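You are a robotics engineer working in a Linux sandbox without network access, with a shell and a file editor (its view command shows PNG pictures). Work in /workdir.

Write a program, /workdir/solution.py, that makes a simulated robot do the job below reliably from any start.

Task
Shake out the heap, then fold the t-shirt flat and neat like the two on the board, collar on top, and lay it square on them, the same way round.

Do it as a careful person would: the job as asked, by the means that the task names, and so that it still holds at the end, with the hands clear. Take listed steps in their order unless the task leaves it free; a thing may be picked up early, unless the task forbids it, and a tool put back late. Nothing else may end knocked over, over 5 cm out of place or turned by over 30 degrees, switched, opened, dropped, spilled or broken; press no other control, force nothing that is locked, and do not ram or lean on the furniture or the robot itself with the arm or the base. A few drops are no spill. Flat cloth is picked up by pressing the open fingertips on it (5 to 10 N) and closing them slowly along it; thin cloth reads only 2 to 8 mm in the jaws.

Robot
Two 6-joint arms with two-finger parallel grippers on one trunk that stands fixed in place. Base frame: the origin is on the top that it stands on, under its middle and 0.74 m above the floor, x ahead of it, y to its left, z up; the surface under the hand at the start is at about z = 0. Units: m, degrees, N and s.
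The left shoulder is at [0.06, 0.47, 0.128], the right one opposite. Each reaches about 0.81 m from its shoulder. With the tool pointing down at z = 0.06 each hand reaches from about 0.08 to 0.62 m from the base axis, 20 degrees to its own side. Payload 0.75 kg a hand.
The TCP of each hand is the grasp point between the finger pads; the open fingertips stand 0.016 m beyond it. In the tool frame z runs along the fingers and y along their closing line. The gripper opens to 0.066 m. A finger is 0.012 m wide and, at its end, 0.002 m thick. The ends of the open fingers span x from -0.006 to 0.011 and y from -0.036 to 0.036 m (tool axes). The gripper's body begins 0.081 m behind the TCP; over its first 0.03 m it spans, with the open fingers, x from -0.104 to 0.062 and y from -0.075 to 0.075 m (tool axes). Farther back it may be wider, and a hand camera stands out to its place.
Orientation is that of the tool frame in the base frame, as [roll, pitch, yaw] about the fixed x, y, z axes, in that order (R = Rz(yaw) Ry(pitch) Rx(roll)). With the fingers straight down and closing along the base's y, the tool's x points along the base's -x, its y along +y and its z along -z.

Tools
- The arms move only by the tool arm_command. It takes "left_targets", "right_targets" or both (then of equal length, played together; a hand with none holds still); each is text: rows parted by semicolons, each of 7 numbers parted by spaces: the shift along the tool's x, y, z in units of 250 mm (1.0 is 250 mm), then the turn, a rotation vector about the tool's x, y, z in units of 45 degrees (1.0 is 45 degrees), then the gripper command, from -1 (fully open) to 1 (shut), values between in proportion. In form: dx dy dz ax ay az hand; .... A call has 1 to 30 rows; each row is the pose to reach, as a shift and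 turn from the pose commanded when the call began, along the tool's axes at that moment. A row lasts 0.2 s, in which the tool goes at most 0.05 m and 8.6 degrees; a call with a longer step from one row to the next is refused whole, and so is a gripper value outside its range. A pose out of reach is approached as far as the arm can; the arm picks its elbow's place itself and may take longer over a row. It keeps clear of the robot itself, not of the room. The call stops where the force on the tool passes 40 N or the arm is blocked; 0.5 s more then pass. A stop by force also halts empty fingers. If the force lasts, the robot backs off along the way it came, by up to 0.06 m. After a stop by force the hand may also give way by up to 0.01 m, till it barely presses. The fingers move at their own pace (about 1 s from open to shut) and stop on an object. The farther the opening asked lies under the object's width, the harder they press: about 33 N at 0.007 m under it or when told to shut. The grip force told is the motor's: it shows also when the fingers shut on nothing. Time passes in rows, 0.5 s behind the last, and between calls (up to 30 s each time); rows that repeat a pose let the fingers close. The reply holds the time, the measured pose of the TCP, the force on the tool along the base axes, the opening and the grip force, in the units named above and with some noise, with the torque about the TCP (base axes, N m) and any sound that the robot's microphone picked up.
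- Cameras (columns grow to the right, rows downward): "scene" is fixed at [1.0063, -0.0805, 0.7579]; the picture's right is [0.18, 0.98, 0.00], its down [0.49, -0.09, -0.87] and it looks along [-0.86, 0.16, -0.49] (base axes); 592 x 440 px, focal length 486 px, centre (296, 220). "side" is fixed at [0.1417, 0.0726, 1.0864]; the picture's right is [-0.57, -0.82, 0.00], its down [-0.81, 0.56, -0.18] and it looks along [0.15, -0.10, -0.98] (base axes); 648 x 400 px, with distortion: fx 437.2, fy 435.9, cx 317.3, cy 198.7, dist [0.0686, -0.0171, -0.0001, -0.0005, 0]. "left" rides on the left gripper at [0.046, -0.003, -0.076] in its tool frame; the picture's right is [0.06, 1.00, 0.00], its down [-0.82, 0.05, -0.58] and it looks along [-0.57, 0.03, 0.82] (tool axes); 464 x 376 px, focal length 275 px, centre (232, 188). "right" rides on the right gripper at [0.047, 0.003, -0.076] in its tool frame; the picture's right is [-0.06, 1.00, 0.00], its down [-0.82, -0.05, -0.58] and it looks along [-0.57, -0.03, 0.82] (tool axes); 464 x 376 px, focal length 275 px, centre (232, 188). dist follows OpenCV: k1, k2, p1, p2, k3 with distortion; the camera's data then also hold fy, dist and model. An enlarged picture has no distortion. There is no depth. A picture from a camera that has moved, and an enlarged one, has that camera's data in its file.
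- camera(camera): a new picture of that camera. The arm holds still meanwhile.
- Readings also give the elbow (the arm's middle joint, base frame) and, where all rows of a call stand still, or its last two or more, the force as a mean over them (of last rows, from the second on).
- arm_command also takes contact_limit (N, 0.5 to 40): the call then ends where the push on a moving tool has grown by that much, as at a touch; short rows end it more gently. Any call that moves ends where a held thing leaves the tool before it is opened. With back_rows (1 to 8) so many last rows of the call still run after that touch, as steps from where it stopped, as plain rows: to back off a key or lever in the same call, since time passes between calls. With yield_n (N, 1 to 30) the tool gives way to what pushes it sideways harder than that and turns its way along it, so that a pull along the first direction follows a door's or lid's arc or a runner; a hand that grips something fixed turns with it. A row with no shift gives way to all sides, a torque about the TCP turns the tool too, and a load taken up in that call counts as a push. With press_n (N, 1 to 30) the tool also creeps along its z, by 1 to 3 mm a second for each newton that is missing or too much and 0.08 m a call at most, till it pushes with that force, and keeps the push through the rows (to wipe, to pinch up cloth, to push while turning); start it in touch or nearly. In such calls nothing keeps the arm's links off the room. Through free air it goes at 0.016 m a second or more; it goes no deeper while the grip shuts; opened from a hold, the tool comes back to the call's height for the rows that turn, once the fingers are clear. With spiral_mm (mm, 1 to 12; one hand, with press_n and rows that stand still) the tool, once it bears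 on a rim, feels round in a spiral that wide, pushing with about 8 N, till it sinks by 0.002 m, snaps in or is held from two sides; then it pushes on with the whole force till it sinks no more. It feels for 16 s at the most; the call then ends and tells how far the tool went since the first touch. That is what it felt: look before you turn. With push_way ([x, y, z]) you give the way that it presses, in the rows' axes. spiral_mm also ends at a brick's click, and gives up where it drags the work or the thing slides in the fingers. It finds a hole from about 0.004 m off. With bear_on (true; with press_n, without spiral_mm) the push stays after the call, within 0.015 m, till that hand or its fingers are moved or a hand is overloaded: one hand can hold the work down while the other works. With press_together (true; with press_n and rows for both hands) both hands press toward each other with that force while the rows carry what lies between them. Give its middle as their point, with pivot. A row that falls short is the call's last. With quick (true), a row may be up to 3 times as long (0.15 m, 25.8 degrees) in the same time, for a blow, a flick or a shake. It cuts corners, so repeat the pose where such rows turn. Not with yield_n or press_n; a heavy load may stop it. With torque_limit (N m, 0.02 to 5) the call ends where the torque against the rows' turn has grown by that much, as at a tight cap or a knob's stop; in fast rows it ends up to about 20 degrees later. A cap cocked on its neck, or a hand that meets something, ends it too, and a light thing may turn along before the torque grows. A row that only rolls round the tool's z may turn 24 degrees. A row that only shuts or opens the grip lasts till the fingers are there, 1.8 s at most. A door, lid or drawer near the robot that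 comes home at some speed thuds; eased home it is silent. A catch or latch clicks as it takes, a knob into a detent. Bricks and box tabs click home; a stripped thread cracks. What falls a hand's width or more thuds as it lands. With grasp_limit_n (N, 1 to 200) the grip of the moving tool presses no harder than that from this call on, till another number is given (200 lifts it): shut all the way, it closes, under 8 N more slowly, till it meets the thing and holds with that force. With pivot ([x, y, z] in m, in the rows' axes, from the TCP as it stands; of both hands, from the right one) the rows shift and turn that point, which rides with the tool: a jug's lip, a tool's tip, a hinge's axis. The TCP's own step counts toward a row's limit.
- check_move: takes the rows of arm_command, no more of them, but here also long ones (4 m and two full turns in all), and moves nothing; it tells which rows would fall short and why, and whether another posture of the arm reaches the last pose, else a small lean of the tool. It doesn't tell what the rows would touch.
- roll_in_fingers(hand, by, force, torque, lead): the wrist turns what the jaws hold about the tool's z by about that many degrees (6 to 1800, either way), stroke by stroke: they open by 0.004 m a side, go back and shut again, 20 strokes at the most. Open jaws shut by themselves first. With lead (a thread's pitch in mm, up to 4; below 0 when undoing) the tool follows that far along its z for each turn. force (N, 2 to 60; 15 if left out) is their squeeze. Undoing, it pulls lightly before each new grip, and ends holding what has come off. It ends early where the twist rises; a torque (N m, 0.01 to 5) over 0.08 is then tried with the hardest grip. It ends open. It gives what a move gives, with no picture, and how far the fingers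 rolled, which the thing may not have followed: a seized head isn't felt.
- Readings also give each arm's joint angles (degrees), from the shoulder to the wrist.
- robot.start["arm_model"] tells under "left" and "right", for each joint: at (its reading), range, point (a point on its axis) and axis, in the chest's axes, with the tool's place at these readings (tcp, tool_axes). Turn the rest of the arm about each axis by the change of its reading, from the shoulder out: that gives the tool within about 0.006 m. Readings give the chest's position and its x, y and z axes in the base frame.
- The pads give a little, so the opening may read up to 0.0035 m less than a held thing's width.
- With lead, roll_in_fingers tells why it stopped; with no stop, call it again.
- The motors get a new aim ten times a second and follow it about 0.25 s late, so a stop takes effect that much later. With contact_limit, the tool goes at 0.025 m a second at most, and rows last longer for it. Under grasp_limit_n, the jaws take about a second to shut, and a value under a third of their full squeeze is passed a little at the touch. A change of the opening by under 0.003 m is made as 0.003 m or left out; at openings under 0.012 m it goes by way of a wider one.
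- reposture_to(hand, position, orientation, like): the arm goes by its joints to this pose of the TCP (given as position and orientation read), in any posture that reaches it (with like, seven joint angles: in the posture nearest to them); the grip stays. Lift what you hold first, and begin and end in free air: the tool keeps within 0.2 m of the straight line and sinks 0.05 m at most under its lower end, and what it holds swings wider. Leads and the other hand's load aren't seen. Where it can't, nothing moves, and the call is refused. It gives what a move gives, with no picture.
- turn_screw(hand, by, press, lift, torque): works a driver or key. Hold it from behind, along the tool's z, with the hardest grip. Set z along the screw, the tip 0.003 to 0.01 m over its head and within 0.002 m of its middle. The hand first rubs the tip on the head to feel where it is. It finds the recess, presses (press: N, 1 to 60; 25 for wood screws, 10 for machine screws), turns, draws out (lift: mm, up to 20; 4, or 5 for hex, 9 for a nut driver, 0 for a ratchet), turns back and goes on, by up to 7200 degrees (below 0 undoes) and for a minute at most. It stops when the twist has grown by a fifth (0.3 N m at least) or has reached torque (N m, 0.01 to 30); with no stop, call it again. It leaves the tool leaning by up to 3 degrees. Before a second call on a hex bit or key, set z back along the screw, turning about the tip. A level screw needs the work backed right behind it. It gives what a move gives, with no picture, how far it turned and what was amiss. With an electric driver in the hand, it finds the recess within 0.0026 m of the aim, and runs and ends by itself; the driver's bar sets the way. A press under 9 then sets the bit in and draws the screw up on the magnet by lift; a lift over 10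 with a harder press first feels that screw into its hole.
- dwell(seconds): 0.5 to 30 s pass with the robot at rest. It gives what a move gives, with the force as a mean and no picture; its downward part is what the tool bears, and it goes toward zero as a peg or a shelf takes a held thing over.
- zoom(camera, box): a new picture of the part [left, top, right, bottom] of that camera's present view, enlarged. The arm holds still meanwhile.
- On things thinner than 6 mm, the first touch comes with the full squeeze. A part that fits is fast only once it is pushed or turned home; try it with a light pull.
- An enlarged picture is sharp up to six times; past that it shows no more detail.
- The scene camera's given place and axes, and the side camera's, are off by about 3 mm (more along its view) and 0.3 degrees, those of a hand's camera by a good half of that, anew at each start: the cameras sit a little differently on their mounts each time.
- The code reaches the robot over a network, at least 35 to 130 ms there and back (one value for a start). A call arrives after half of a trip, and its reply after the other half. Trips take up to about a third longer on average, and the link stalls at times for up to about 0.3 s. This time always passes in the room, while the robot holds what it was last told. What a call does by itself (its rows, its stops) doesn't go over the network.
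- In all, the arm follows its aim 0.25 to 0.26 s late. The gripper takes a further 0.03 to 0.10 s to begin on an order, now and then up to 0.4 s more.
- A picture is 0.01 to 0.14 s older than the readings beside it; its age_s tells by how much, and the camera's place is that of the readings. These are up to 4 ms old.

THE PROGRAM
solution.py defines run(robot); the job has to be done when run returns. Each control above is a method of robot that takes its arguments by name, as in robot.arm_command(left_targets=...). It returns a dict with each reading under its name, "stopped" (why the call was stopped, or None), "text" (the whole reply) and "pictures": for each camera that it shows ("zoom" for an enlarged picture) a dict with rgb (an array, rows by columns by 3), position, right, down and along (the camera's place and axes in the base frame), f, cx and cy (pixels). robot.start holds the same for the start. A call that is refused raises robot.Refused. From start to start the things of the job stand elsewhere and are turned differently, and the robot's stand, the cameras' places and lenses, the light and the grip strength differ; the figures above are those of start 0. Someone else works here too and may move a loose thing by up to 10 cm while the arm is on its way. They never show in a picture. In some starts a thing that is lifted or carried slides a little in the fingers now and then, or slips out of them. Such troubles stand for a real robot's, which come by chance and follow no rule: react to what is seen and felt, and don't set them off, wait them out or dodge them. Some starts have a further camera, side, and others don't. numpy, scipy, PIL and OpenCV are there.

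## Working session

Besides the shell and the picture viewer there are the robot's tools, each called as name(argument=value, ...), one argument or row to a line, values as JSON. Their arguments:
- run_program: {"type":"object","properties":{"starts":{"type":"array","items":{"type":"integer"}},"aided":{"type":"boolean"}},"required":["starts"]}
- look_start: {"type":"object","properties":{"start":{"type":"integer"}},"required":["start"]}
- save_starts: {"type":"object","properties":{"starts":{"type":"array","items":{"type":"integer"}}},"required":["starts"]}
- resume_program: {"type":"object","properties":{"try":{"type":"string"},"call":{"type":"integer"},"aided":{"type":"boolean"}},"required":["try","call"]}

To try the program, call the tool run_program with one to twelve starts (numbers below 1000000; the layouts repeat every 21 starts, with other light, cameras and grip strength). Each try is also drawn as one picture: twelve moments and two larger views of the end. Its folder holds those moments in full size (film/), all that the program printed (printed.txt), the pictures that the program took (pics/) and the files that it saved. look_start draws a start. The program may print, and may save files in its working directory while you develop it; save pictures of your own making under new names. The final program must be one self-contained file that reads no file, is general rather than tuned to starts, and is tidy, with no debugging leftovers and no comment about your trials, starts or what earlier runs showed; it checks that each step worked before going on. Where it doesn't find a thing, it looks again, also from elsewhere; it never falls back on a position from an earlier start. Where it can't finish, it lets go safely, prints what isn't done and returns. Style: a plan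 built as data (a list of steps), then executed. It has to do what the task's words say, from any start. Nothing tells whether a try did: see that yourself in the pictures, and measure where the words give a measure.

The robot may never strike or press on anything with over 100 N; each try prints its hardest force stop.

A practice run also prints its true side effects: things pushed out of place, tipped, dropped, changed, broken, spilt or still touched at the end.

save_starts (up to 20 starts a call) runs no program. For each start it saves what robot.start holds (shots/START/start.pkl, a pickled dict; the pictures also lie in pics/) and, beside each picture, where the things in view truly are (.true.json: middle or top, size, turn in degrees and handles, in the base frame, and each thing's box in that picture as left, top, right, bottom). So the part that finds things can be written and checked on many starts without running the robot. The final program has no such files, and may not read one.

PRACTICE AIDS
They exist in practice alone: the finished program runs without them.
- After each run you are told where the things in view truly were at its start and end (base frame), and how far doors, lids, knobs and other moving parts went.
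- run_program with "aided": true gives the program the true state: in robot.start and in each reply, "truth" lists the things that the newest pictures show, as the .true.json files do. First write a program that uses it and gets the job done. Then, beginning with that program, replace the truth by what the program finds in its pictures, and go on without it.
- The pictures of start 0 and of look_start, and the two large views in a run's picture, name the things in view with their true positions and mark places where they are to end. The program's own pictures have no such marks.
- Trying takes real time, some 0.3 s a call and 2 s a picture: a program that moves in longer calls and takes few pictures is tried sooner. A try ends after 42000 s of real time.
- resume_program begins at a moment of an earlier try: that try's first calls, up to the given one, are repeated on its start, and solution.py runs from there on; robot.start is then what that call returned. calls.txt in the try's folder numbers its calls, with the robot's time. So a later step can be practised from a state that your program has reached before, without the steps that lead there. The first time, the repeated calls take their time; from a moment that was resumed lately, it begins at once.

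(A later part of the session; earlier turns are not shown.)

```bash
cd /workdir; cat src/c_eyes.py src/d_shape.py
```

```text
def project(picture, points):
    offset = points - np.asarray(picture['position'])
    depth = np.maximum(offset @ picture['along'], 1e-3)
    x, y = offset @ picture['right'] / depth, offset @ picture['down'] / depth
    if picture.get('dist') is not None:
        k1, k2, p1, p2, k3 = picture['dist']
        r = np.minimum(x * x + y * y, 1.5)
        scale = 1 + k1 * r + k2 * r ** 2 + k3 * r ** 3
        x, y = x * scale + 2 * p1 * x * y + p2 * (r + 2 * x * x), y * scale + p1 * (r + 2 * y * y) + 2 * p2 * x * y
    return picture['f'] * x + picture['cx'], picture.get('fy', picture['f']) * y + picture['cy']


class Sight:
    """A picture laid out on the map at some height, with its light and tint measured against the table's."""

    def __init__(self, picture, height, robot_balls):
        self.eye, self.height = np.asarray(picture['position']), height
        rows, columns = picture['rgb'].shape[:2]
        screen = np.zeros((rows, columns), np.uint8)
        for centre, radius in robot_balls:
            depth = (centre - self.eye) @ picture['along']
            if depth > 0.02:
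                cv2.circle(screen, [int(w) for w in project(picture, centre)], int(picture['f'] * (radius + 0.03) / depth), 1, -1)
        u, v = (np.clip(w - 0.5, -1, 4000).astype(np.float32) for w in project(picture, raised(GRID, height)))
        self.seen = (u > 1) & (u < columns - 2) & (v > 1) & (v < rows - 2)
        image = cv2.remap(picture['rgb'].astype(np.float32), u, v, cv2.INTER_LINEAR, borderMode=cv2.BORDER_REPLICATE)
        image = cv2.GaussianBlur(image, (0, 0), 0.8) + 4
        near = image[self.seen & (distance(GRID, 0) < 0.4)]
        white = np.median(near[near.min(1) >= np.percentile(near.min(1), 60)], 0) if len(near) else np.full(3, 150)
        shade = np.log(image / white)
        self.light = shade.mean(2)
        self.tint = shade - self.light[..., None]
        self.strength = np.linalg.norm(self.tint, axis=2)
        dull = (self.light < -0.45) & (self.strength < 0.35)
        self.clear = self.seen & ~grown(dull & (cv2.remap(screen, u, v, cv2.INTER_NEAREST) > 0), 0.006)

    def coloured(self, tint):
        share = self.tint @ tint / (tint @ tint)
        off = np.linalg.norm(self.tint - share[..., None] * tint, axis=2)
        return self.seen & (share > 0.38) & (off < 0.45 * share * np.linalg.norm(tint)) & (self.light > -2.2)

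    def behind(self, pile, margin):
        """The part of the map that the pile hides, with a margin round it."""
        rays = np.vstack([raised(corners(pile, FOLDED + 2 * margin), z) for z in (0.01, PILE_TOP + THICKNESS)]) - self.eye
        places = self.eye[:2] + rays[:, :2] * ((self.height - self.eye[2]) / rays[:, 2:])
        return painted(cv2.convexHull(places.astype(np.float32))[:, 0])

    def bare_table(self):
        """The smooth grey surface round the robot's foot."""
        plain = self.seen & (self.strength < 0.075) & (abs(self.light + 0.08) < 0.4)
        for field, blur, limit in ((self.light, 0.9, 0.011), (self.tint[..., 0] - self.tint[..., 2], 2.0, 0.006)):
            plain &= np.hypot(*np.gradient(cv2.GaussianBlur(field, (0, 0), blur))) < limit
        labels, _ = ndimage.label(depth_in(~grown(~grown(plain, 0.003), 0.003)) > 0.014)
        return grown(np.isin(labels, labels[distance(GRID, 0) < 0.22]) & (labels > 0), 0.021)


def closed(mask, by):
    """The mask with its narrow gaps and small holes filled."""
    labels, _ = ndimage.label(depth_in(grown(mask, by)) <= by)
    return mask | (labels == 0) | (np.bincount(labels.ravel()) * CELL ** 2 < 0.006)[labels]


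def blobs(mask, least):
    labels, count = ndimage.label(mask)
    return [labels == i for i in 1 + np.flatnonzero(np.bincount(labels.ravel())[1:] * CELL ** 2 > least)]


def outline(mask):
    contours, _ = cv2.findContours(mask.astype(np.uint8), cv2.RETR_EXTERNAL, cv2.CHAIN_APPROX_NONE)
    return ORIGIN + CELL * max(contours, key=len)[:, 0, ::-1]


class View:
    """The shirt as it lies: where there is cloth, where its print shows, and where there is surely none."""

    def __init__(self, cloth, marks, known, table, height):
        self.cloth, self.marks, self.bare, self.table, self.height = cloth, marks, known & table & ~cloth, table, height
        self.middle = GRID[cloth].mean(0)


def fused(sights, masks, gap=0):
    """The first camera has its say wherever it has a clear view; the next fills in. Hidden strips are bridged."""
    mask, known = np.zeros((2, CELLS, CELLS), bool)
    for sight, own in zip(sights, masks):
        mask |= own & ~known
        known |= sight.clear
    return closed(mask | (closed(mask, 0.06) & ~known), gap) if gap else mask


class Eyes:
    """Keeps the map of the table and finds the shirt on it."""

    def __init__(self, robot, arms):
        self.robot, self.arms, self.pile = robot, arms, None
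        self.cameras = [name for name in ('side', 'scene') if name in robot.start['pictures']]

    def sight(self, camera, height=0.005):
        body = [(centre, radius) for a, b, radius in MAST for centre in np.linspace(a, b, 14)]
        for hand in HANDS:
            centres, radii = balls(hand, self.arms.measured(hand)[None])
            body += zip(centres[0], radii)
        return Sight(self.robot.camera(camera=camera)['pictures'][camera], height, body)

    def survey(self):
        """Learn the free table, the cloth's tint and which cloth is the heap."""
        sights = [self.sight(camera) for camera in self.cameras]
        table = largest(fused(sights, [sight.bare_table() for sight in sights], 0.012) | (distance(GRID, 0) < 0.1))
        if area(table) < 0.1:
            raise Trouble('the table is not seen')
        self.top = hull(table)
        inner = depth_in(self.top) > 0.03
        vivid = np.vstack([sight.tint[inner & sight.seen & (sight.light > -1.6) & (sight.strength > 0.4)] for sight in sights])
        if len(vivid) * CELL ** 2 < 0.003:
            raise Trouble('no cloth is seen')
        self.tint = np.median(vivid, 0)
        cloth = fused(sights, [sight.coloured(self.tint) for sight in sights])
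        things = [blob for blob in blobs(closed(cloth, 0.008), 0.004) if area(blob & inner) > 0.004]
        if not things:
            raise Trouble('no heap is seen')
        heap = min(things, key=lambda blob: distance(GRID[blob].mean(0), SHOULDER['right'][:2]))
        self.elsewhere = grown(np.any([np.zeros_like(heap), *blobs(cloth & ~heap, 0.001)], 0), 0.015)
        self.table = closed(table | (grown(heap, 0.05) & self.top), 0.012) & (distance(GRID, 0) > MAST[0][2])
        self.room, self.sweep = depth_in(self.table), depth_in(self.table | ~inner)
        self.arms.room = [(self.sweep, CLUTTER)]

    def note_pile(self, pile):
        self.pile = pile
        free = (self.arms.room[0][0] > 0) | (distance(GRID, pile.origin) < 0.27)
        self.arms.room = [(depth_in(free), CLUTTER), (depth_in(~painted(corners(pile, FOLDED))), PILE_TOP)]

    def has_moved(self, view, places):
        """Whether the cloth's outline near the places is no longer the view's."""
        now, near = self.look(view.height), np.any([distance(GRID, place[:2]) < 0.1 for place in places], 0)
        differs = (now.cloth & (depth_in(view.bare) > 0.012)) | (now.bare & (depth_in(view.cloth) > 0.012))
        return area(differs & near) > 0.0015

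    def look(self, height=0.005):
        sights = [self.sight(camera, height) for camera in self.cameras]
        for sight in sights if self.pile else ():
            sight.seen &= ~sight.behind(self.pile, 0.012)
            sight.clear &= sight.seen
        known = np.any([sight.clear for sight in sights], 0)
        cloth = fused(sights, [sight.coloured(self.tint) & ~self.elsewhere for sight in sights], 0.008)
        cloth = largest(cloth, cloth & self.top)
        if area(cloth) < 0.004:
            raise Trouble('the shirt is not seen')
        white = fused(sights, [sight.clear & (sight.light > -0.45) & (sight.strength < 0.2) for sight in sights])
        return View(cloth, white & (depth_in(cloth & (self.room > 0.012)) > 0.008), known, self.table, height)


def inside(polygon, points):
    """How deep the points lie in a polygon and its mirror image."""
    contour = polygon.astype(np.float32)
    return np.array([cv2.pointPolygonTest(contour, (abs(float(s)), float(t)), True) for s, t in points])


SAMPLES = lattice(0.31, 0.29, 0.0125)
IN_BODY = inside(np.vstack([BODY, (-0.1, 0.2), (-0.1, HEM)]), SAMPLES)
IN_SLEEVE = inside(SLEEVE, SAMPLES) > 0
SLEEVE_SWING = (distance(np.column_stack([abs(SAMPLES[:, 0]), SAMPLES[:, 1]]), (0.15, 0.125)) < 0.135) & (abs(SAMPLES[:, 0]) > 0.135)
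WEIGHTS = np.select([IN_BODY > 0, IN_SLEEVE, SLEEVE_SWING, IN_BODY > -0.06], [1, 0.6, 0, -1])


class Tip:
    """A corner of the cloth's outline: its place, the way into the cloth, and how far it stands out."""

    def __init__(self, place, inward, boldness=1.0):
        self.place, self.inward, self.boldness = place, unit(inward), boldness
        self.grip = place + INSET * self.inward


def tips(view):
    """The corners of the outline, the boldest first."""
    edge = outline(depth_in(depth_in(view.cloth) > 0.004) > -0.004)[::2]
    cloth = GRID[::2, ::2][view.cloth[::2, ::2]]
    apart = distance(edge[:, None], cloth)
    boldness = sum(0.5 - (apart < radius).sum(1) * (2 * CELL) ** 2 / (np.pi * radius ** 2) for radius in (0.04, 0.08))
    found = []
    for i in np.argsort(-boldness):
        if boldness[i] > 0.12 and all(distance(edge[i], tip.place) > 0.07 for tip in found):
            found.append(Tip(edge[i], cloth[apart[i] < 0.05].mean(0) - edge[i], boldness[i]))
    return found


class Shirt(Frame):
    """The shirt's pattern laid over a view, and how well it fits. It is sought near a frame, if one is given.
    The part that would lie in the unseen region is known to be gathered or folded in."""

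    def __init__(self, view, near, unseen):
        evidence = cv2.GaussianBlur((view.cloth * 1.0 - view.bare) * ~unseen, (0, 0), 2)
        used = WEIGHTS != 0

        def rate(place):
            return lookup(evidence, place(SAMPLES[used])) @ WEIGHTS[used] / (WEIGHTS[used] > 0).sum()

        def fitted(frame):
            frame, _ = best_frame(rate, frame.origin, frame.angle + np.arange(-15, 16, 3), 0.048, 0.012)
            return best_frame(rate, frame.origin, frame.angle + np.arange(-3, 3.1, 1), 0.009, 0.003)

        def merit(fit):
            frame, rating = fit
            return rating + (np.clip(3 * frame.local(self.mark)[1], -0.15, 0.15) if self.face_up else 0)

        self.face_up = area(view.marks) > 0.0005
        self.mark = GRID[view.marks].mean(0) if self.face_up else None
        first = fitted(near or best_frame(rate, view.middle, range(0, 360, 10), 0.06, 0.02)[0])
        turned = fitted(Frame(first[0].origin, first[0].angle + 180))
        frame, _ = first if merit(first) + 0.15 * (near is not None) >= merit(turned) else turned
        super().__init__(frame.origin, frame.angle)
        places = self.place(SAMPLES)
        cloth, bare = lookup(view.cloth, places), lookup(view.bare, places)
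        counted = ~lookup(unseen, places)
        body = (IN_BODY > 0) & counted
        self.shown = body.sum() / (IN_BODY > 0).sum() + 0.2 * (near is not None)
        self.lacking = (bare & body).sum() / body.sum()
        self.covered = (cloth & body).sum() / body.sum()
        self.stray = (cloth & lookup(view.table, places) & counted & (IN_BODY < -0.015) & ~SLEEVE_SWING).sum() / body.sum()
        self.depth = depth_in(view.cloth)

    def is_open(self):
        return self.shown > 0.58 and self.lacking < 0.12 and self.covered > 0.72 and self.stray < 0.03

    def grip(self, side, pattern, within):
        """The place to pinch on one side for a grip of the pattern, if the cloth's edge lies within that distance of it."""
        wanted = pattern * (side, 1)
        rim = self.local(GRID[abs(self.depth - INSET + 0.004) < 0.002])
        outward = 0 if pattern is SHOULDER_GRIP else 0.7 * rim @ unit(wanted * (1, 0.75))
        best = rim[np.argmin(distance(rim, wanted) - outward)]
        if distance(best, wanted) > within:
            raise Trouble('the edge of the shirt is not there')
        return self.place(best)


def borders(view, frame, axis, lines):
    """Where the cloth begins and ends along one axis of the frame, on lines at those places on the other axis."""
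    along = np.arange(-0.3, 0.3, 0.001)
    covered = lookup(view.cloth, frame.origin + along[:, None, None] * frame.axes[axis] + np.outer(lines, frame.axes[1 - axis]))
    return along[covered.argmax(0)], along[::-1][covered[::-1].argmax(0)]
```

```bash
cd /workdir; cat src/e_hands.py
```

```text
RUN_UP = 0.27  # it takes that far to lay the doubled shirt down
PARK = {'left': pose((0.31, 0.52, 0.28), opening=JAWS), 'right': pose((0.27, -0.48, 0.28), opening=JAWS)}


def stop(places, speed=0.25, turn=0, point=(0, 0)):
    """A place for each hand on a route. The jaws turn by turn, and the fingers point that many degrees aside."""
    return dict(places=places, speed=speed, turn=turn, point=np.asarray(point))


def line_turn(before, after):
    """How far the line between the hands turns."""
    return wrap(bearing(np.subtract(after['left'][:2], after['right'][:2])) - bearing(np.subtract(before['left'][:2], before['right'][:2])))


def abreast(frame, width, t, z):
    """Places for the two hands side by side in a frame, each at its own t and z if two are given."""
    return dict(zip(HANDS, raised(frame.place(np.column_stack([(-width / 2, width / 2), np.broadcast_to(t, 2)])), z)))


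def lengthwise(frame, s, ts, z):
    """Places for the two hands one behind the other in a frame, each at its own t."""
    return {hand: raised(frame.place((s, t)), z) for hand, t in zip(HANDS, ts)}


def standing(hand, place, ways, leans, opening):
    """Poses at a place for jaws that close along each of the ways, with the fingers pointing that many degrees to its left."""
    closing = raised(heading(ways), 0)
    fingers = Rotation.from_rotvec(closing * np.asarray(leans)[:, None], degrees=True).apply((0, 0, -1))
    return poses_from(hand, place, np.stack([np.cross(closing, fingers), closing, fingers], -1), opening)


class Hands:
    """Pinches, carries and lets go of cloth, in poses that keep clear of the robot and the room."""

    def __init__(self, arms, eyes):
        self.arms, self.eyes = arms, eyes

    def holding(self):
        return [hand for hand in HANDS if self.arms.holds(hand)]

    def check(self, hands):
        if not all(self.arms.holds(hand) for hand in hands):
            raise Trouble('the cloth slipped out')

    def cheapest(self, options):
        """Of each hand's poses with their costs, the cheapest with room to spare, and the cost."""
        short = {}
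        for hand, (poses, costs) in options.items():
            gap = clearance(hand, poses, self.arms.room)
            costs = costs + 60 * np.maximum(0.025 - gap, 0) + 1000 * (gap < 0)
            best = np.argsort(costs)[:24]
            short[hand] = poses[best], costs[best]
        picks = np.array(list(itertools.product(*(range(len(costs)) for _, costs in short.values()))))
        poses = {hand: short[hand][0][picks[:, i]] for i, hand in enumerate(short)}
        total = sum(short[hand][1][picks[:, i]] for i, hand in enumerate(short))
        if len(short) == 2:
            gap = gap_between(poses)
            total = total + 60 * np.maximum(0.04 - gap, 0) + 1000 * (gap < 0.012)
        if total.min() >= 1000:
            raise Trouble('there is no room for the hands')
        return {hand: poses[hand][total.argmin()] for hand in poses}, total.min()

    def pinches(self, targets, ends=None, turn=0, leeway=90, surface=0.0, kept=(), flips=(0, 180)):
        """Poses that pinch at each hand's (place, way of closing) and can go on, turning, to its end; and their cost."""
        options = {hand: (self.arms.aim[hand][None], np.zeros(1)) for hand in kept}
        for hand, (place, way) in targets.items():
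            twist, lean, flip = np.array(list(itertools.product(range(-leeway, leeway + 1, 15), range(-45, 46, 9), flips))).T
            poses = standing(hand, raised(place[:2], surface + 0.004), bearing(way) + twist + flip, lean, PINCH)
            later = poses[:, ROLL] - turn + (wrap(azimuth(hand, ends[hand]) - azimuth(hand, place)) if ends else 0)
            options[hand] = poses, abs(twist) / 35 + abs(lean) / 25 + (poses[:, ROLL] / 130) ** 2 + (later / 130) ** 4
        poses, cost = self.cheapest(options)
        return {hand: poses[hand] for hand in targets}, cost

    def pinch(self, poses, view):
        """Press the open fingertips on the cloth and shut them, once it is sure that the cloth still lies as in the view."""
        high, low = ({hand: changed(p, z=p[Z] + height) for hand, p in poses.items()} for height in (0.15, 0.035))
        self.arms.move(*self.release(poses), leg(high, 0.7, swing=True), leg(low, 0.4))
        if not self.holding() and self.eyes.has_moved(view, poses.values()):
            raise Miss('the shirt was moved')
        down = {hand: changed(p, xy=2 * p[:2] - self.arms.measured(hand)[:2], z=p[Z] + 0.002) for hand, p in poses.items()}
        shut = {hand: changed(p, opening=0) for hand, p in down.items()}
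        self.arms.move(leg(down, 0.12), leg(down, rows=3), leg(shut), press_n=7)
        if set(poses) - set(self.holding()):
            raise Miss('a pinch caught no cloth')

    def route(self, stops, start=None):
        """Legs through the stops, and their cost. The jaws of two hands turn with the line between them."""
        last, legs, total = dict(start or self.arms.aim), [], 0
        twisted = dict.fromkeys(HANDS, 0)
        tilt, share, twist = np.array(list(itertools.product(range(-48, 121, 3), (0, 0.5, 1), (0, -20, 20, -45, 45, -80, 80, -120, 120)))).T
        for places, speed, turn, point in (s.values() for s in stops):
            options, rolls = {}, {}
            for hand, place in places.items():
                lean, forward = Frame((0, 0), azimuth(hand, place)).local(point)
                rolls[hand] = last[hand][ROLL] - twisted[hand] + wrap(azimuth(hand, place) - azimuth(hand, last[hand])) - turn
                poses = changed(np.tile(pose(place), (len(tilt), 1)), tilt=tilt, lean=lean * share, roll=rolls[hand] + twist)
                costs = abs(twist) / 30 + abs(tilt - last[hand][TILT]) / 90 + abs(lean) * (1 - share) / 35
                options[hand] = poses, costs + abs(tilt - forward - max(200 * place[Z] - 40, 0)) / 35
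            poses, cost = self.cheapest(options)
            twisted.update({hand: poses[hand][ROLL] - rolls[hand] for hand in poses})
            legs.append(leg(poses, speed))
            last.update(poses)
            total += cost
        return legs, total

    def carry(self, stops, exact=False):
        """Carry the cloth through the stops. To end exactly, halt short of the last and make up for how far the arms are off."""
        legs, _ = self.route(stops)
        if exact:
            before, last = [self.arms.aim, *(stretch['poses'] for stretch in legs)][-2:]
            legs[-1] = dict(legs[-1], poses={hand: p + (before[hand] - p) * 0.03 / distance(before[hand][:3], p[:3]) for hand, p in last.items()})
            self.arms.move(*legs)
            taut = unit(self.arms.aim['left'][:3] - self.arms.aim['right'][:3]) * (len(last) == 2)
            for hand, p in last.items():
                off = self.arms.aim[hand][:3] - self.arms.measured(hand)[:3]
                p[:3] += off - (off @ taut) * taut
            legs = [leg(last, 0.1)]
        self.arms.move(*legs)
        self.check(stops[0]['places'])

    def hoist(self, places):
        """Lift the cloth, let it hang from the places, and shake it."""
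        now = {hand: self.arms.aim[hand][:3] for hand in places}
        turn = line_turn(now, places) if len(places) == 2 else 0
        clear = {hand: raised(p[:2], max(p[Z], 0.16)) for hand, p in now.items()}
        half = {hand: (clear[hand] + places[hand]) / 2 for hand in places}
        for hand, place in half.items():
            place[:2] += heading(azimuth(hand, place)) * max(0.23 - distance(place[:2], SHOULDER[hand][:2]), 0)
        legs, _ = self.route([stop(clear, 0.35), stop(half, 0.5, turn / 2), stop(places, 0.5, turn / 2)])
        up = legs[-1]['poses']
        down = {hand: changed(p, z=p[Z] - 0.12) for hand, p in up.items()}
        self.arms.move(*legs, *[leg(down, 0.7), leg(up, 0.7)] * 2)
        self.check(places)

    def release(self, hands):
        """Legs that open the jaws and rise out of the cloth."""
        here = {hand: changed(self.arms.aim[hand], opening=max(self.arms.aim[hand][OPENING], PINCH)) for hand in hands}
        legs = [leg(here)] if any(self.arms.aim[hand][OPENING] == 0 for hand in hands) else []
        if any(p[Z] < 0.15 for p in here.values()):
            back = {hand: p - pose(0.035 * tool_axes(hand, p[None])[0, :, 2] - (0, 0, 0.005)) for hand, p in here.items()}
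            legs += [leg(back, 0.2), leg({hand: changed(p, z=max(p[Z], 0.17)) for hand, p in back.items()}, 0.6)]
        return legs

    def park(self, hands=HANDS):
        """Let go and get out of the cameras' way."""
        if any(distance(self.arms.aim[hand][:3], PARK[hand][:3]) > 0.01 for hand in hands):
            self.arms.move(*self.release(hands), leg({hand: PARK[hand] for hand in hands}, 0.7, swing=True))


class Sites:
    """Finds the places on the table that leave the most room for each piece of work."""

    def __init__(self, eyes):
        self.room, self.sweep = eyes.room, eyes.sweep
        self.off_robot = 4 * np.min([distance(GRID, 0) - MAST[0][2], *(distance(GRID, foot[:2]) - 0.08 for foot in SHOULDER.values())], 0)
        self.access = {hand: self.access_map(hand) for hand in HANDS}
        self.reach = {hand: 0.75 - distance(GRID, SHOULDER[hand][:2]) for hand in HANDS}
        self.middle = GRID.reshape(-1, 2)[np.min([self.room, *self.access.values()], 0).argmax()]

    def access_map(self, hand):
        """How deep each place lies in the part of the table where the hand can pinch."""
        places = raised(GRID[3::6, 3::6].reshape(-1, 2), 0.005)
        good = np.zeros(len(places), bool)
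        for tilt, roll in ((0, 0), (0, 90), (20, 0), (40, 0)):
            good |= clearance(hand, np.hstack([places, np.tile((tilt, 0, roll, 0), (len(places), 1))]), []) > 0
        return np.minimum(2 * depth_in(np.kron(good.reshape(CELLS // 6, -1), np.ones((6, 6))) > 0), self.room - 0.015)

    def roomiest(self, needs, angles, reach):
        """The frame that best meets needs of (map, local places, least depth), and the margin that is left."""
        def rate(place):
            margins = [lookup(field, place(points)).min(1) - least for field, points, least in needs]
            return -0.01 * np.log(np.exp(np.divide(margins, -0.01).clip(-50, 50)).sum(0))

        frame, _ = best_frame(rate, self.middle, angles, reach, 0.025)
        return best_frame(rate, frame.origin, frame.angle + np.arange(-6, 7, 3), 0.02, 0.005)

    @functools.cache
    def lane(self, hand, length):
        """Where one hand can trail that length of cloth along the table. It ends at the origin, and t runs to the tail."""
        tail = lattice(0.06, 0.09, 0.045) + (0, length - 0.02)
        return self.roomiest([(self.room, np.vstack([tail, lattice(0.05, 0.1, 0.05) + (0, 0.18)]), 0), (self.room, (0, 0), 0.03),
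                              (self.access[hand], (0, 0), 0), (self.reach[hand], (0, length), 0.02),
                              (self.access[other(hand)], tail, 0)], range(-70, 1, 10) if hand == 'left' else range(40, 111, 10), 0.4)[0]

    @functools.cache
    def landing(self, width):
        """Where both hands can draw the shirt out. They end on either side of the origin, and t runs to the tail."""
        corner = (0.24 if width < 0.33 else 0.15, 0.28)
        needs = [(self.off_robot, lattice(width / 2, 0.1, 0.02) + (0, 0.1), 0), (self.sweep, lattice(0.16, 0.15, 0.05) + (0, 0.2), -0.025),
                 (self.sweep, np.add(corner, [(0, 0), (0, 0.12)]), 0.01), (self.room, (-0.11, 0.28), -0.01),
                 (self.access['right'], corner, 0), (self.access['left'], corner, 0)]
        for hand, s in zip(HANDS, (-width / 2, width / 2)):
            needs += [(self.access[hand], (s, 0), 0), (self.room, (s, 0), 0), (self.reach[hand], (s, 0.36), 0.02),
                      (-3 * self.reach[hand], lattice(0.01, 0.15, 0.05) + (s, 0.2), -3 * 0.58)]
        return self.roomiest(needs, range(5, 46, 10), 0.25)[0]

    def berth(self):
        """Where the shirt can lie flat, its hem toward the left arm, so that both its sides can be pinched."""
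        body = lattice(0.16, 0.21, 0.04)
        needs = [(self.off_robot, body, 0), (self.sweep, np.vstack([body, (0.25, 0.12)]), -0.015), (2 * self.room, lattice(0.14, 0.2, 0.04), 0.03)]
        for hand, s, end in zip(HANDS, (-0.14, 0.14), (HEM_GRIP, SHOULDER_GRIP)):
            needs += [(self.access[hand], [(s, COLLAR - LENGTH), end], 0.02)]
        return self.roomiest(needs, range(-75, -34, 10), 0.15)[0]

    def pocket(self):
        """Where the doubled shirt can be laid, clear of the bay. The origin is the middle of its fold."""
        off_bay = depth_in(~painted(corners(BAY, BOARD)))
        piece = np.vstack([lattice(SIDE, 0.1, 0.04) + (0, 0.1), (0.26, 0.15)])
        needs = [(off_bay, piece, 0.015), (self.off_robot, piece, 0), (self.sweep, np.vstack([piece, lattice(0.12, 0.01, 0.04) + (0, RUN_UP)]), -0.01),
                 (self.room, [(-0.04, 0), (-0.04, LENGTH)], 0), (self.reach['left'], (-0.145, RUN_UP), 0.08),
                 (-self.reach['left'], (-0.145, 0), -0.52), (self.access['right'], (0.145, 0), 0)]
        needs += [(self.access[hand], (SIDE_FOLD, t), 0.02) for hand, t in zip(HANDS, FOLD_GRIPS)]
        return self.roomiest(needs, range(-90, -19, 10), 0.25)[0]
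```

```bash
cd /workdir; cat src/f_board.py; cat dev/e7.py dev/shim.py dev/build.py
```

```text
SHOWN, TAPER = np.array([0.205, 0.231]), 0.06  # the pile's outline, which narrows toward its lower end
STEPS = np.arange(14) * 0.015  # how far a stroke has gone
DRAG_FORCE, DRAG_LAG, PUSH_LAG, PUSH_HEIGHT, PUSH_LEAN = 8, 0.02, 0.012, 0.022, 22


class Glimpse:
    """The pile as a camera shows it near where it is expected: the rays to its outline and the places of its print."""

    def __init__(self, sight, tint, expected, margin, fingertips=None):
        self.eye, self.pivot = sight.eye, fingertips
        searched = sight.seen & sight.behind(expected, margin)
        red = sight.coloured(tint) & searched
        self.cloth = largest(closed(red, 0.012), red)
        require(area(self.cloth) > 0.008, 'the pile is not seen')
        self.marks = GRID[(depth_in(self.cloth) > 0.008) & (sight.light > -0.45) & (sight.strength < 0.2)]
        edge = outline(self.cloth)[::2]
        fingers = grown(depth_in((sight.light < -0.75) & (sight.strength < 0.25)) > 0.018, 0.022)
        hidden = ~searched | (~sight.clear if fingertips is None else fingers)
        self.rays = raised(edge[~lookup(grown(hidden, 0.006), edge)], sight.height) - sight.eye

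    def places(self, height, tilt=(0, 0, 0)):
        """Where the rays meet a level. A hand is turned by an unknown tilt about its fingertips."""
        eye, rays = self.eye, self.rays
        if self.pivot is not None:
            turn = Rotation.from_rotvec(tilt)
            eye, rays = self.pivot + turn.apply(eye - self.pivot), turn.apply(rays)
        return eye[:2] + rays[:, :2] * ((height - eye[2]) / rays[:, 2:])

    def rough_frame(self):
        """The print lies toward the hem."""
        require(len(self.marks) > 20, 'the way round of the pile is not seen')
        middle, _, angle = cv2.minAreaRect(GRID[self.cloth].astype(np.float32))
        away = bearing(middle - self.marks.mean(0))
        return Frame(middle, away + wrap(angle - away, 90))


def outside(glimpses, pile, top, size=SHOWN, tilt=(0, 0, 0)):
    """How far each ray passes outside the pile, along s and along t, at the level where it comes closest."""
    levels = [np.vstack([glimpse.places(height, tilt) for glimpse in glimpses]) for height in np.linspace(0.018, top - 0.01, 3)]
    local = pile.local(levels)
    off = abs(local) - size / 2 + np.maximum(-local[..., 1:], 0) * (TAPER, 0)
    return off[off.max(2).argmin(0), np.arange(off.shape[1])]


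def fit_pile(glimpses, guess, top):
    """The pile's frame that agrees best with the glimpses."""
    def off(values):
        return outside(glimpses, Frame(values[:2], values[2]), top, values[3:5], values[5:])

    def misses(values):
        return np.r_[off(values).max(1), (values[3:5] - SHOWN).repeat(20) * 0.3, values[5:] * 0.1]

    require(sum(len(glimpse.rays) for glimpse in glimpses) > 40, 'the pile is not seen')
    values = [*guess.origin, guess.angle, *SHOWN, 0, 0, 0]
    for loss in ('soft_l1', 'cauchy'):
        values = optimize.least_squares(misses, values, loss=loss, f_scale=0.003, x_scale=[1, 1, 300, 1, 1, 3, 3, 3]).x
    fitting = (abs(off(values)) < 0.006) & (off(values) < 0.006).all(1, keepdims=True)
    require(fitting.any(1).mean() > 0.5 and fitting.sum(0).min() > 20, 'the pile is not made out')
    return Frame(values[:2], values[2])


class Strokes:
    """The ways to move the board with one hand. A stroke takes a hitch some way, both in the board's own axes, and so
    moves the board along an arc; friction holds it back as if at the radius of gyration. Places are complex here: t - is."""

    def __init__(self, kinds, gyration):
        s, t, self.ways, self.sides = np.transpose(kinds)
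        self.hitches, way = t - 1j * s, np.exp(1j * np.radians(self.ways))
        self.bodies = self.hitches - 0.07 * np.nan_to_num(np.exp(1j * np.radians(self.sides)))
        rates = (self.hitches.conj() * way).imag / (gyration ** 2 + abs(self.hitches) ** 2)
        self.turns = rates[:, None] * STEPS
        self.shifts = (way - 1j * rates * self.hitches)[:, None] * STEPS * np.exp(0.5j * self.turns) * np.sinc(self.turns / 2 / np.pi)

    def frames(self, start, kind, steps):
        shifts = self.shifts[kind, :steps + 1]
        return [Frame(start.place((-shift.imag, shift.real)), start.angle + np.degrees(turn)) for shift, turn in zip(shifts, self.turns[kind])]

    def search(self, start, goal, discs):
        """The first strokes (kind, steps) of the best ways to the goal that keep the board off the discs (x, y, radius)."""
        places, angles, costs = np.array([complex(*start.origin)]), np.radians([start.angle]), np.zeros(1)
        firsts, found = None, []
        for _ in range(4):
            places = places[:, None, None] + np.exp(1j * angles)[:, None, None] * self.shifts
            angles = angles[:, None, None] + self.turns
            facing = np.exp(1j * angles)
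            tips, hand = (places + facing * part[:, None] for part in (self.hitches, self.bodies))
            lack = np.maximum(abs(abs(tips - complex(*SHOULDER['left'][:2])) - 0.38) - 0.18, 0) + np.maximum(0.11 - abs(hand + 0.01), 0)
            lack += np.maximum(0.16 - abs(hand - complex(*SHOULDER['left'][:2])), 0)
            for x, y, radius in discs:
                local = (complex(x, y) - places) / facing
                gap = np.hypot(np.maximum(abs(local.real) - BOARD[1] / 2, 0), np.maximum(abs(local.imag) - BOARD[0] / 2, 0))
                lack += np.maximum(radius - gap, 0)
            costs = (costs[:, None, None] + 0.02 + 0.1 * STEPS + 4 * lack.cumsum(2) + (STEPS == 0)).ravel()
            places, angles = places.ravel(), angles.ravel()
            left = np.hypot(abs(places - complex(*goal.origin)), 0.1 * wrap(angles - np.radians(goal.angle), 2 * np.pi))
            best = np.argsort(costs + left)[:30000]
            cells = np.rint(np.column_stack([places[best].real, places[best].imag, 0.25 * angles[best]]) / 0.015)
            best = best[np.sort(np.unique(cells, axis=0, return_index=True)[1])[:600000 // self.turns.size]]
            firsts = best if firsts is None else firsts[best // self.turns.size]
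            places, angles, costs = places[best], angles[best], costs[best]
            found += zip(costs + 3 * left[best], firsts)
        return [divmod(first, len(STEPS)) for first in dict.fromkeys(first for _, first in sorted(found))]


DRAGS = Strokes([(s, t, way, np.nan) for s, t in lattice(0.075, 0.09, 0.08) for way in range(0, 360, 15)], 0.155)
PUSHES = Strokes([(*(-FOLDED / 2 * inward + along * inward[::-1]), side + slant, side)
                  for side, inward in zip((-90, 0, 90, 180), np.array([(1, 0), (0, 1), (-1, 0), (0, -1)]))
                  for along in (-0.06, -0.03, 0, 0.03, 0.06) for slant in (-26, -13, 0, 13, 26)], 0.08)


class Board:
    """Finds the board with the pile, and slides it about with the left hand. Only that hand reaches it where it belongs."""

    def __init__(self, arms, eyes, hands):
        self.arms, self.eyes, self.hands = arms, eyes, hands
        self.home, self.top = None, PILE_TOP

    def glimpse(self, expected, margin, back, height, aside=0):
        """Look at a place with the left hand's camera, from nearer its shoulder."""
        back = min(back, distance(expected.origin, SHOULDER['left'][:2]) - 0.21)
        spot = Frame(expected.origin, azimuth('left', expected.origin)).place((aside, -back))
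        tilt = max(bearing((height + 0.045, back + 0.046)) - 47, -22)
        there = {'left': pose(raised(spot, height), tilt=tilt, opening=JAWS)}
        self.arms.move(*self.hands.release(['left']), leg(there, 0.5, swing=True), leg(there, rows=2))
        return Glimpse(self.eyes.sight('left', PILE_TOP - 0.005), self.eyes.tint, expected, margin, self.arms.measured('left')[:3])

    def from_afar(self, expected, margin):
        """The glimpses of the fixed cameras."""
        self.hands.park()
        glimpses = []
        for camera in self.eyes.cameras:
            with contextlib.suppress(Trouble):
                glimpses.append(Glimpse(self.eyes.sight(camera, PILE_TOP - 0.005), self.eyes.tint, expected, margin))
        return glimpses

    def locate(self, expected, margin=0.05):
        """Find the pile near where it is expected: with the fixed cameras if it is beside the mast, else with the hand's."""
        if expected.origin[0] > -0.14:
            with contextlib.suppress(Trouble):
                return self.eyes.note_pile(fit_pile(self.from_afar(expected, margin), expected, self.top))
        glimpses = [self.glimpse(expected, margin + 0.03, *view) for view in ((0.2, 0.27, 0.08), (0.2, 0.27, -0.08), (0.15, 0.14, 0))]
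        self.eyes.note_pile(fit_pile(glimpses, expected, self.top))

    def find(self):
        """Find the pile afresh: first where it was, or where the fixed cameras saw other cloth, then all round behind the mast."""
        seen = sorted((GRID[blob].mean(0) for blob in blobs(self.eyes.elsewhere & grown(self.eyes.top, 0.1), 0.004)), key=np.linalg.norm)
        guesses = [place for place in seen if distance(place, SHOULDER['left'][:2]) < 0.65][:1]
        guesses += [SHOULDER['left'][:2] + 0.45 * heading(angle) for angle in (-135, -165, -110)]
        for guess in ([self.eyes.pile.origin] if self.eyes.pile else []) + guesses:
            with contextlib.suppress(Trouble):
                middle = GRID[self.glimpse(Frame(guess, 0), 0.15, 0.2, 0.27).cloth].mean(0)
                return self.locate(self.glimpse(Frame(middle, 0), 0.12, 0.2, 0.27).rough_frame())
        raise Trouble('the pile is not found')

    def handling(self, strokes, kind, frames):
        """The hand's poses for a stroke. It drags by pressing on the pile's top, and pushes with both fingers against its side."""
        hitch, way, side = strokes.hitches[kind], strokes.ways[kind], strokes.sides[kind]
        angles = np.array([frame.angle for frame in frames])
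        places = np.array([frame.place((-hitch.imag, hitch.real)) for frame in frames])
        if strokes is DRAGS:
            grips, height, opening, lead, lag = itertools.product(range(0, 360, 45), (0, -15, 15)), PILE_TOP + 0.006, PINCH, 0, DRAG_LAG
        else:
            grips = [(side - 90 * sign, (PUSH_LEAN + more) * sign) for sign in (1, -1) for more in (0, 10, -8)]
            height, opening, lead, lag = PUSH_HEIGHT, JAWS, 0.035, PUSH_LAG
        places = np.vstack([places[0] - lead * heading(angles[0] + way), places, places[-1] + lag * heading(angles[-1] + way)])
        ways, leans = np.transpose(list(grips))
        poses = np.stack([standing('left', raised(place, height), angle + ways, leans, opening)
                          for place, angle in zip(places, np.pad(angles, 1, 'edge'))], 1)
        gaps = clearance('left', poses.reshape(-1, 7), []).reshape(len(poses), -1).min(1)
        best = np.argmin(60 * np.maximum(0.025 - gaps, 0) + abs(leans - leans[0]) % (2 * PUSH_LEAN) / 25 + (poses[:, :, ROLL] ** 2).max(1) / 130 ** 2)
        require(gaps[best] > 0.004, 'the hand has no room')
        return poses[best]

    def stroke(self, strokes, poses):
        above, near = ({'left': changed(poses[0], z=poses[0, Z] + height)} for height in (0.13, 0.03))
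        self.arms.move(leg(above, 0.6, swing=True), leg(near, 0.3))
        poses[:, :3] += self.arms.aim['left'][:3] - self.arms.measured('left')[:3]
        options = {'press_n': DRAG_FORCE} if strokes is DRAGS else {}
        self.arms.move(leg({'left': poses[0]}, 0.1), leg({'left': poses[0]}, rows=4 if options else 1), **options)
        poses[:, Z] = self.arms.aim['left'][Z]
        self.arms.move(*(leg({'left': p}, 0.1) for p in poses[1:]), leg({'left': poses[-1]}), **options)
        self.arms.move(*self.hands.release(['left']))

    def is_at(self, goal, shift, turn):
        return distance(self.eyes.pile.origin, goal.origin) < shift and abs(wrap(self.eyes.pile.angle - goal.angle)) < turn

    def bring(self, goal, strokes, shift, turn, cloth=()):
        """Slide the board till it is that near the goal, looking after each stroke. It keeps off the robot and the cloth."""
        discs = [(0, 0, MAST[0][2] + 0.004), (*SHOULDER['left'][:2], 0.118)] + [(*place, 0.008) for place in cloth]
        for _ in range(9):
            if self.is_at(goal, shift, turn):
                return
            for kind, steps in strokes.search(self.eyes.pile, goal, discs)[:30]:
                frames = strokes.frames(self.eyes.pile, kind, steps)
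                with contextlib.suppress(Trouble):
                    poses = self.handling(strokes, kind, frames)
                    break
            else:
                raise Trouble('there is no way to move the board')
            self.stroke(strokes, poses)
            self.locate(frames[-1])
        require(self.is_at(goal, shift, turn), 'the board does not get to its place')


HEAP = False
def fetch(self):
    self.look(); Job.fetch(self)
    if HEAP:
        self.pick_up(); h = self.hands.holding()[0]; p = self.eyes.pile.place((0, -0.03)); here = self.arms.aim[h][:2]
        self.hands.carry([stop({h: raised(here, 0.4)}, 0.4), stop({h: raised((0.17, 0), 0.45)}, 0.4), stop({h: raised(p + (0.03, 0), 0.43)}, 0.4), stop({h: raised(p, 0.1)}, 0.2)])
        self.hands.park(); self.board.from_afar(self.eyes.pile, 0.1)
        self.board.locate = lambda e, m=0: (self.board.from_afar(e, 0.1), self.eyes.note_pile(e))
        self.board.bring(Frame(self.eyes.pile.place((0, -0.12)), self.eyes.pile.angle), PUSHES, 0.03, 15)
        self.board.glimpse(self.eyes.pile, 0.1, 0.2, 0.27)
        raise TimeUp()
Job.fetch2 = fetch; fetch.__name__ = 'fetch2'
PLAN[:] = [PLAN[0], ('fetch', fetch, 1), ('back', Job.put_back, 2)]
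SETBACKS = 2


# ---- development shim
import json, sys, time, traceback
_run, _LOG, _T0 = run, open('log.txt', 'w'), time.time()
def say(*a): print(*a, file=_LOG, flush=True)
def r3(v, n=3): return np.round(np.asarray(v, float), n).tolist()
class TimeUp(BaseException): pass
class Logged:
    def __init__(s, robot):
        s.r, s.start, s.Refused, s.n, s.cpu, s.t, s.last = robot, robot.start, robot.Refused, 0, time.process_time(), 0, robot.start
    def __getattr__(s, name):
        def call(**k):
            if time.time() - _T0 > CAP * 60 and not FINISHING[0]: raise TimeUp()
            cpu = time.process_time() - s.cpu; s.n += 1
            try: r = getattr(s.r, name)(**k)
            except s.Refused as e: s.n -= 1; say('REFUSED', name, e); raise
            finally: s.cpu = time.process_time()
            s.t = r.get('time_s', s.t); s.last = r
            where = '/'.join(f.name for f in traceback.extract_stack()[:-1] if f.name not in ('run', 'call', 'send', 'move', '<module>', 'w', '<listcomp>', 'co2', 'p2'))
            where = where.split('/')[-3:]
            o = f"[{s.n} t={s.t:.1f} w={time.time()-_T0:.0f} cpu={cpu:.2f}] {name} {'/'.join(where)} " + ' '.join(f'{a}={v.count(";")+1 if a.endswith("targets") else v}' for a, v in k.items())
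            for cam, p in (r.get('pictures') or {}).items() if name in ('camera', 'zoom') else ():
                cv2.imwrite(f'my{s.n:03d}_{cam}.png', p['rgb'][..., ::-1]); json.dump({a: np.asarray(v).tolist() for a, v in p.items() if a != 'rgb'}, open(f'my{s.n:03d}_{cam}.json', 'w'))
            if r.get('stopped'): o += f" STOP={r['stopped']}"
            for h in HANDS:
                if h + '_targets' in k:
                    o += f"\n     {h[0]} p={r[h+'_position']} o={r[h+'_orientation']} F={r[h+'_contact_force']} op={r[h+'_opening']} gf={r[h+'_grip_force']} q={[round(q) for q in r[h+'_joint angles']]}"
            if name == 'arm_command':
                extra = [l for l in r['text'].splitlines() if not l.startswith(('left_', 'right_', 'time_s', 'chest')) and l.strip()]
                if extra: o += '\n     TEXT ' + ' | '.join(extra)[:400]
            say(o)
            for t in r.get('truth') or []:
                if t['name'].endswith('t-shirt') and 'own_corners' in t and (name != 'camera' or k['camera'] != 'side'):
                    say('     TRUTH', json.dumps({a: t.get(a) for a in ('own_corners', 'neck', 'top_z', 'lies_open')}))
            return r
        return call
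FINISHING = [False]
def run(robot):
    G = globals()
    c = robot.start['pictures']['scene']['position'] if 'scene' in robot.start.get('pictures', {}) else (0, 0)
    V = VARIANTS.get((round(float(c[0]), 3), round(float(c[1]), 3)), {}); G.update(V); say('variant', V); print('variant', V)
    R = Logged(robot)
    for t in robot.start.get('truth') or []: say('START', t)
    def snap():
        if SNAP: R.camera(camera='scene')
    def after(cls, name, fn):
        old = getattr(cls, name)
        def w(self, *a, **k):
            o = old(self, *a, **k); fn(self, o, *a); return o
        setattr(cls, name, w)
    def sent(self, o, rows, options):
        for h, p in rows.items(): say(f'     {h[0]} aim={r3(p[-1,:3])} {r3(p[-1,3:6],0)} got={r3(self.measured(h)[:3])} {r3(self.measured(h)[3:6],0)}')
    after(Arms, 'send', sent)
    after(Hands, 'hoist', lambda *a: snap())
    after(Hands, 'carry', lambda self, o, *a: snap() if sys._getframe(2).f_code.co_name not in ('lay', 'trail') else 0)
    after(Shirt, '__init__', lambda s, o, *a: say(f'  SHIRT n={R.n} o={r3(s.origin)} a={s.angle:.1f} up={s.face_up} shown={s.shown:.2f} lack={s.lacking:.2f} cov={s.covered:.2f} stray={s.stray:.2f} open={s.is_open()}'))
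    after(Job, 'survey', lambda s, o: say('  SITES', *[f'{r3(f.origin)} {f.angle}' for f in (s.berth, s.pocket)]))
    co = G['cheapest_of']
    def co2(plan, choices, *m):
        why = []
        def p2(*c):
            tag = ','.join(str(getattr(a, '__name__', a)) for a in c if not isinstance(a, Tip))
            try: o = plan(*c); why.append((round(float(o[0]), 1), tag)); return o
            except Trouble as e: why.append((999, tag + ' ' + str(e)[-12:])); raise
        try: return co(p2, choices, *m)
        finally: say('  CHOICE', sys._getframe(1).f_code.co_name, sorted(why)[:6])
    G['cheapest_of'] = co2
    def piled(s, o, p):
        T = sorted((t for t in R.last.get('truth') or [] if 'own_corners' not in t and 'tub' not in t['name']), key=lambda t: -t['centre'][2])
        say(f'  PILE n={R.n} {r3(p.origin)} {p.angle:.1f}', *[f"| err {r3((p.origin - t['centre'][:2]) * 1000, 0)} {wrap(p.angle - t['yaw'] - 90):.0f}" for t in T])
    after(Eyes, 'note_pile', piled)
    after(Board, 'handling', lambda s, o, st, k, fr: say(f'  STROKE ({-st.hitches[k].imag:.2f},{st.hitches[k].real:.2f}) {st.ways[k]:.0f}x{len(fr)-1} -> {r3(fr[-1].origin)} {fr[-1].angle:.1f}'))
    bo = G['borders']
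    def bo2(v, f, axis, lines):
        o = bo(v, f, axis, lines); say(f'  BORDERS n={R.n} axis={axis} {r3(np.asarray(o)[:, ::max(len(lines) // 3, 1)])}'); return o
    G['borders'] = bo2
    after(Job, 'measure_piece', lambda s, o: say(f'  PIECE {r3(s.piece.origin)} {s.piece.angle:.1f} length={s.length:.3f}'))
    after(Job, 'inspect', lambda s, o: say(f'  JUT {r3(np.percentile(s.jutting, (5, 50, 90, 98)))}'))
    req = G['require']
    def soft(c, m):
        if not c and sys._getframe(1).f_code.co_name in SOFT: say('  SOFT', m); print('soft:', m)
        else: req(c, m)
    G['require'] = soft
    def staged(name, fn):
        def w(job):
            say(f'== {name} t={R.t:.0f} n={R.n}')
            try: fn(job)
            except Trouble as e:
                say('  TROUBLE', e, '/'.join(f'{f.name}:{f.lineno}' for f in traceback.extract_tb(e.__traceback__)[1:])); print(f't={R.t:.0f} n={R.n}', end=' '); snap(); raise
        return w
    for i, (name, fn, *rest) in enumerate(PLAN):
        w = staged(name, fn); setattr(Job, fn.__name__, staged(name, getattr(Job, fn.__name__))); PLAN[i] = (name, getattr(Job, fn.__name__), *rest)
    try: _run(R)
    except TimeUp: print('TIME UP'); say('TIME UP')
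    except Exception: say(traceback.format_exc()); print(traceback.format_exc()[-600:])
    FINISHING[0] = True
    for cam in robot.start['pictures']:
        if cam in ('side', 'scene'): R.camera(camera=cam)
    print(f't={R.t:.0f} calls={R.n} wall={(time.time()-_T0)/60:.0f} min')
"""python dev/build.py final | dev CAP=.. SOFT=.. [start:K=V,K=V ...]"""
import sys,os,pickle
src='\n\n\n'.join(open('/workdir/src/'+f).read().strip('\n') for f in sorted(os.listdir('/workdir/src')) if f.endswith('.py'))+'\n'
if sys.argv[1]!='final':
    o=dict(CAP=150,SOFT=(),SNAP=True); V={}
    for a in sys.argv[2:]:
        if a.split(':')[0].isdigit():
            n,v=a.split(':',1); c=pickle.load(open(f'/workdir/shots/{n}/start.pkl','rb'))['pictures']['scene']['position']
            V[round(float(c[0]),3),round(float(c[1]),3)]=eval(f'dict({v})')
        else: k,v=a.split('=',1); o[k]=eval(v)
    src+=open('/workdir/dev/shim.py').read()+''.join(f'{k} = {v!r}\n' for k,v in o.items())+f'VARIANTS = {V!r}\n'
open('/workdir/solution.py','w').write(src); compile(src,'solution.py','exec'); print(len(src.splitlines()),'lines')
```

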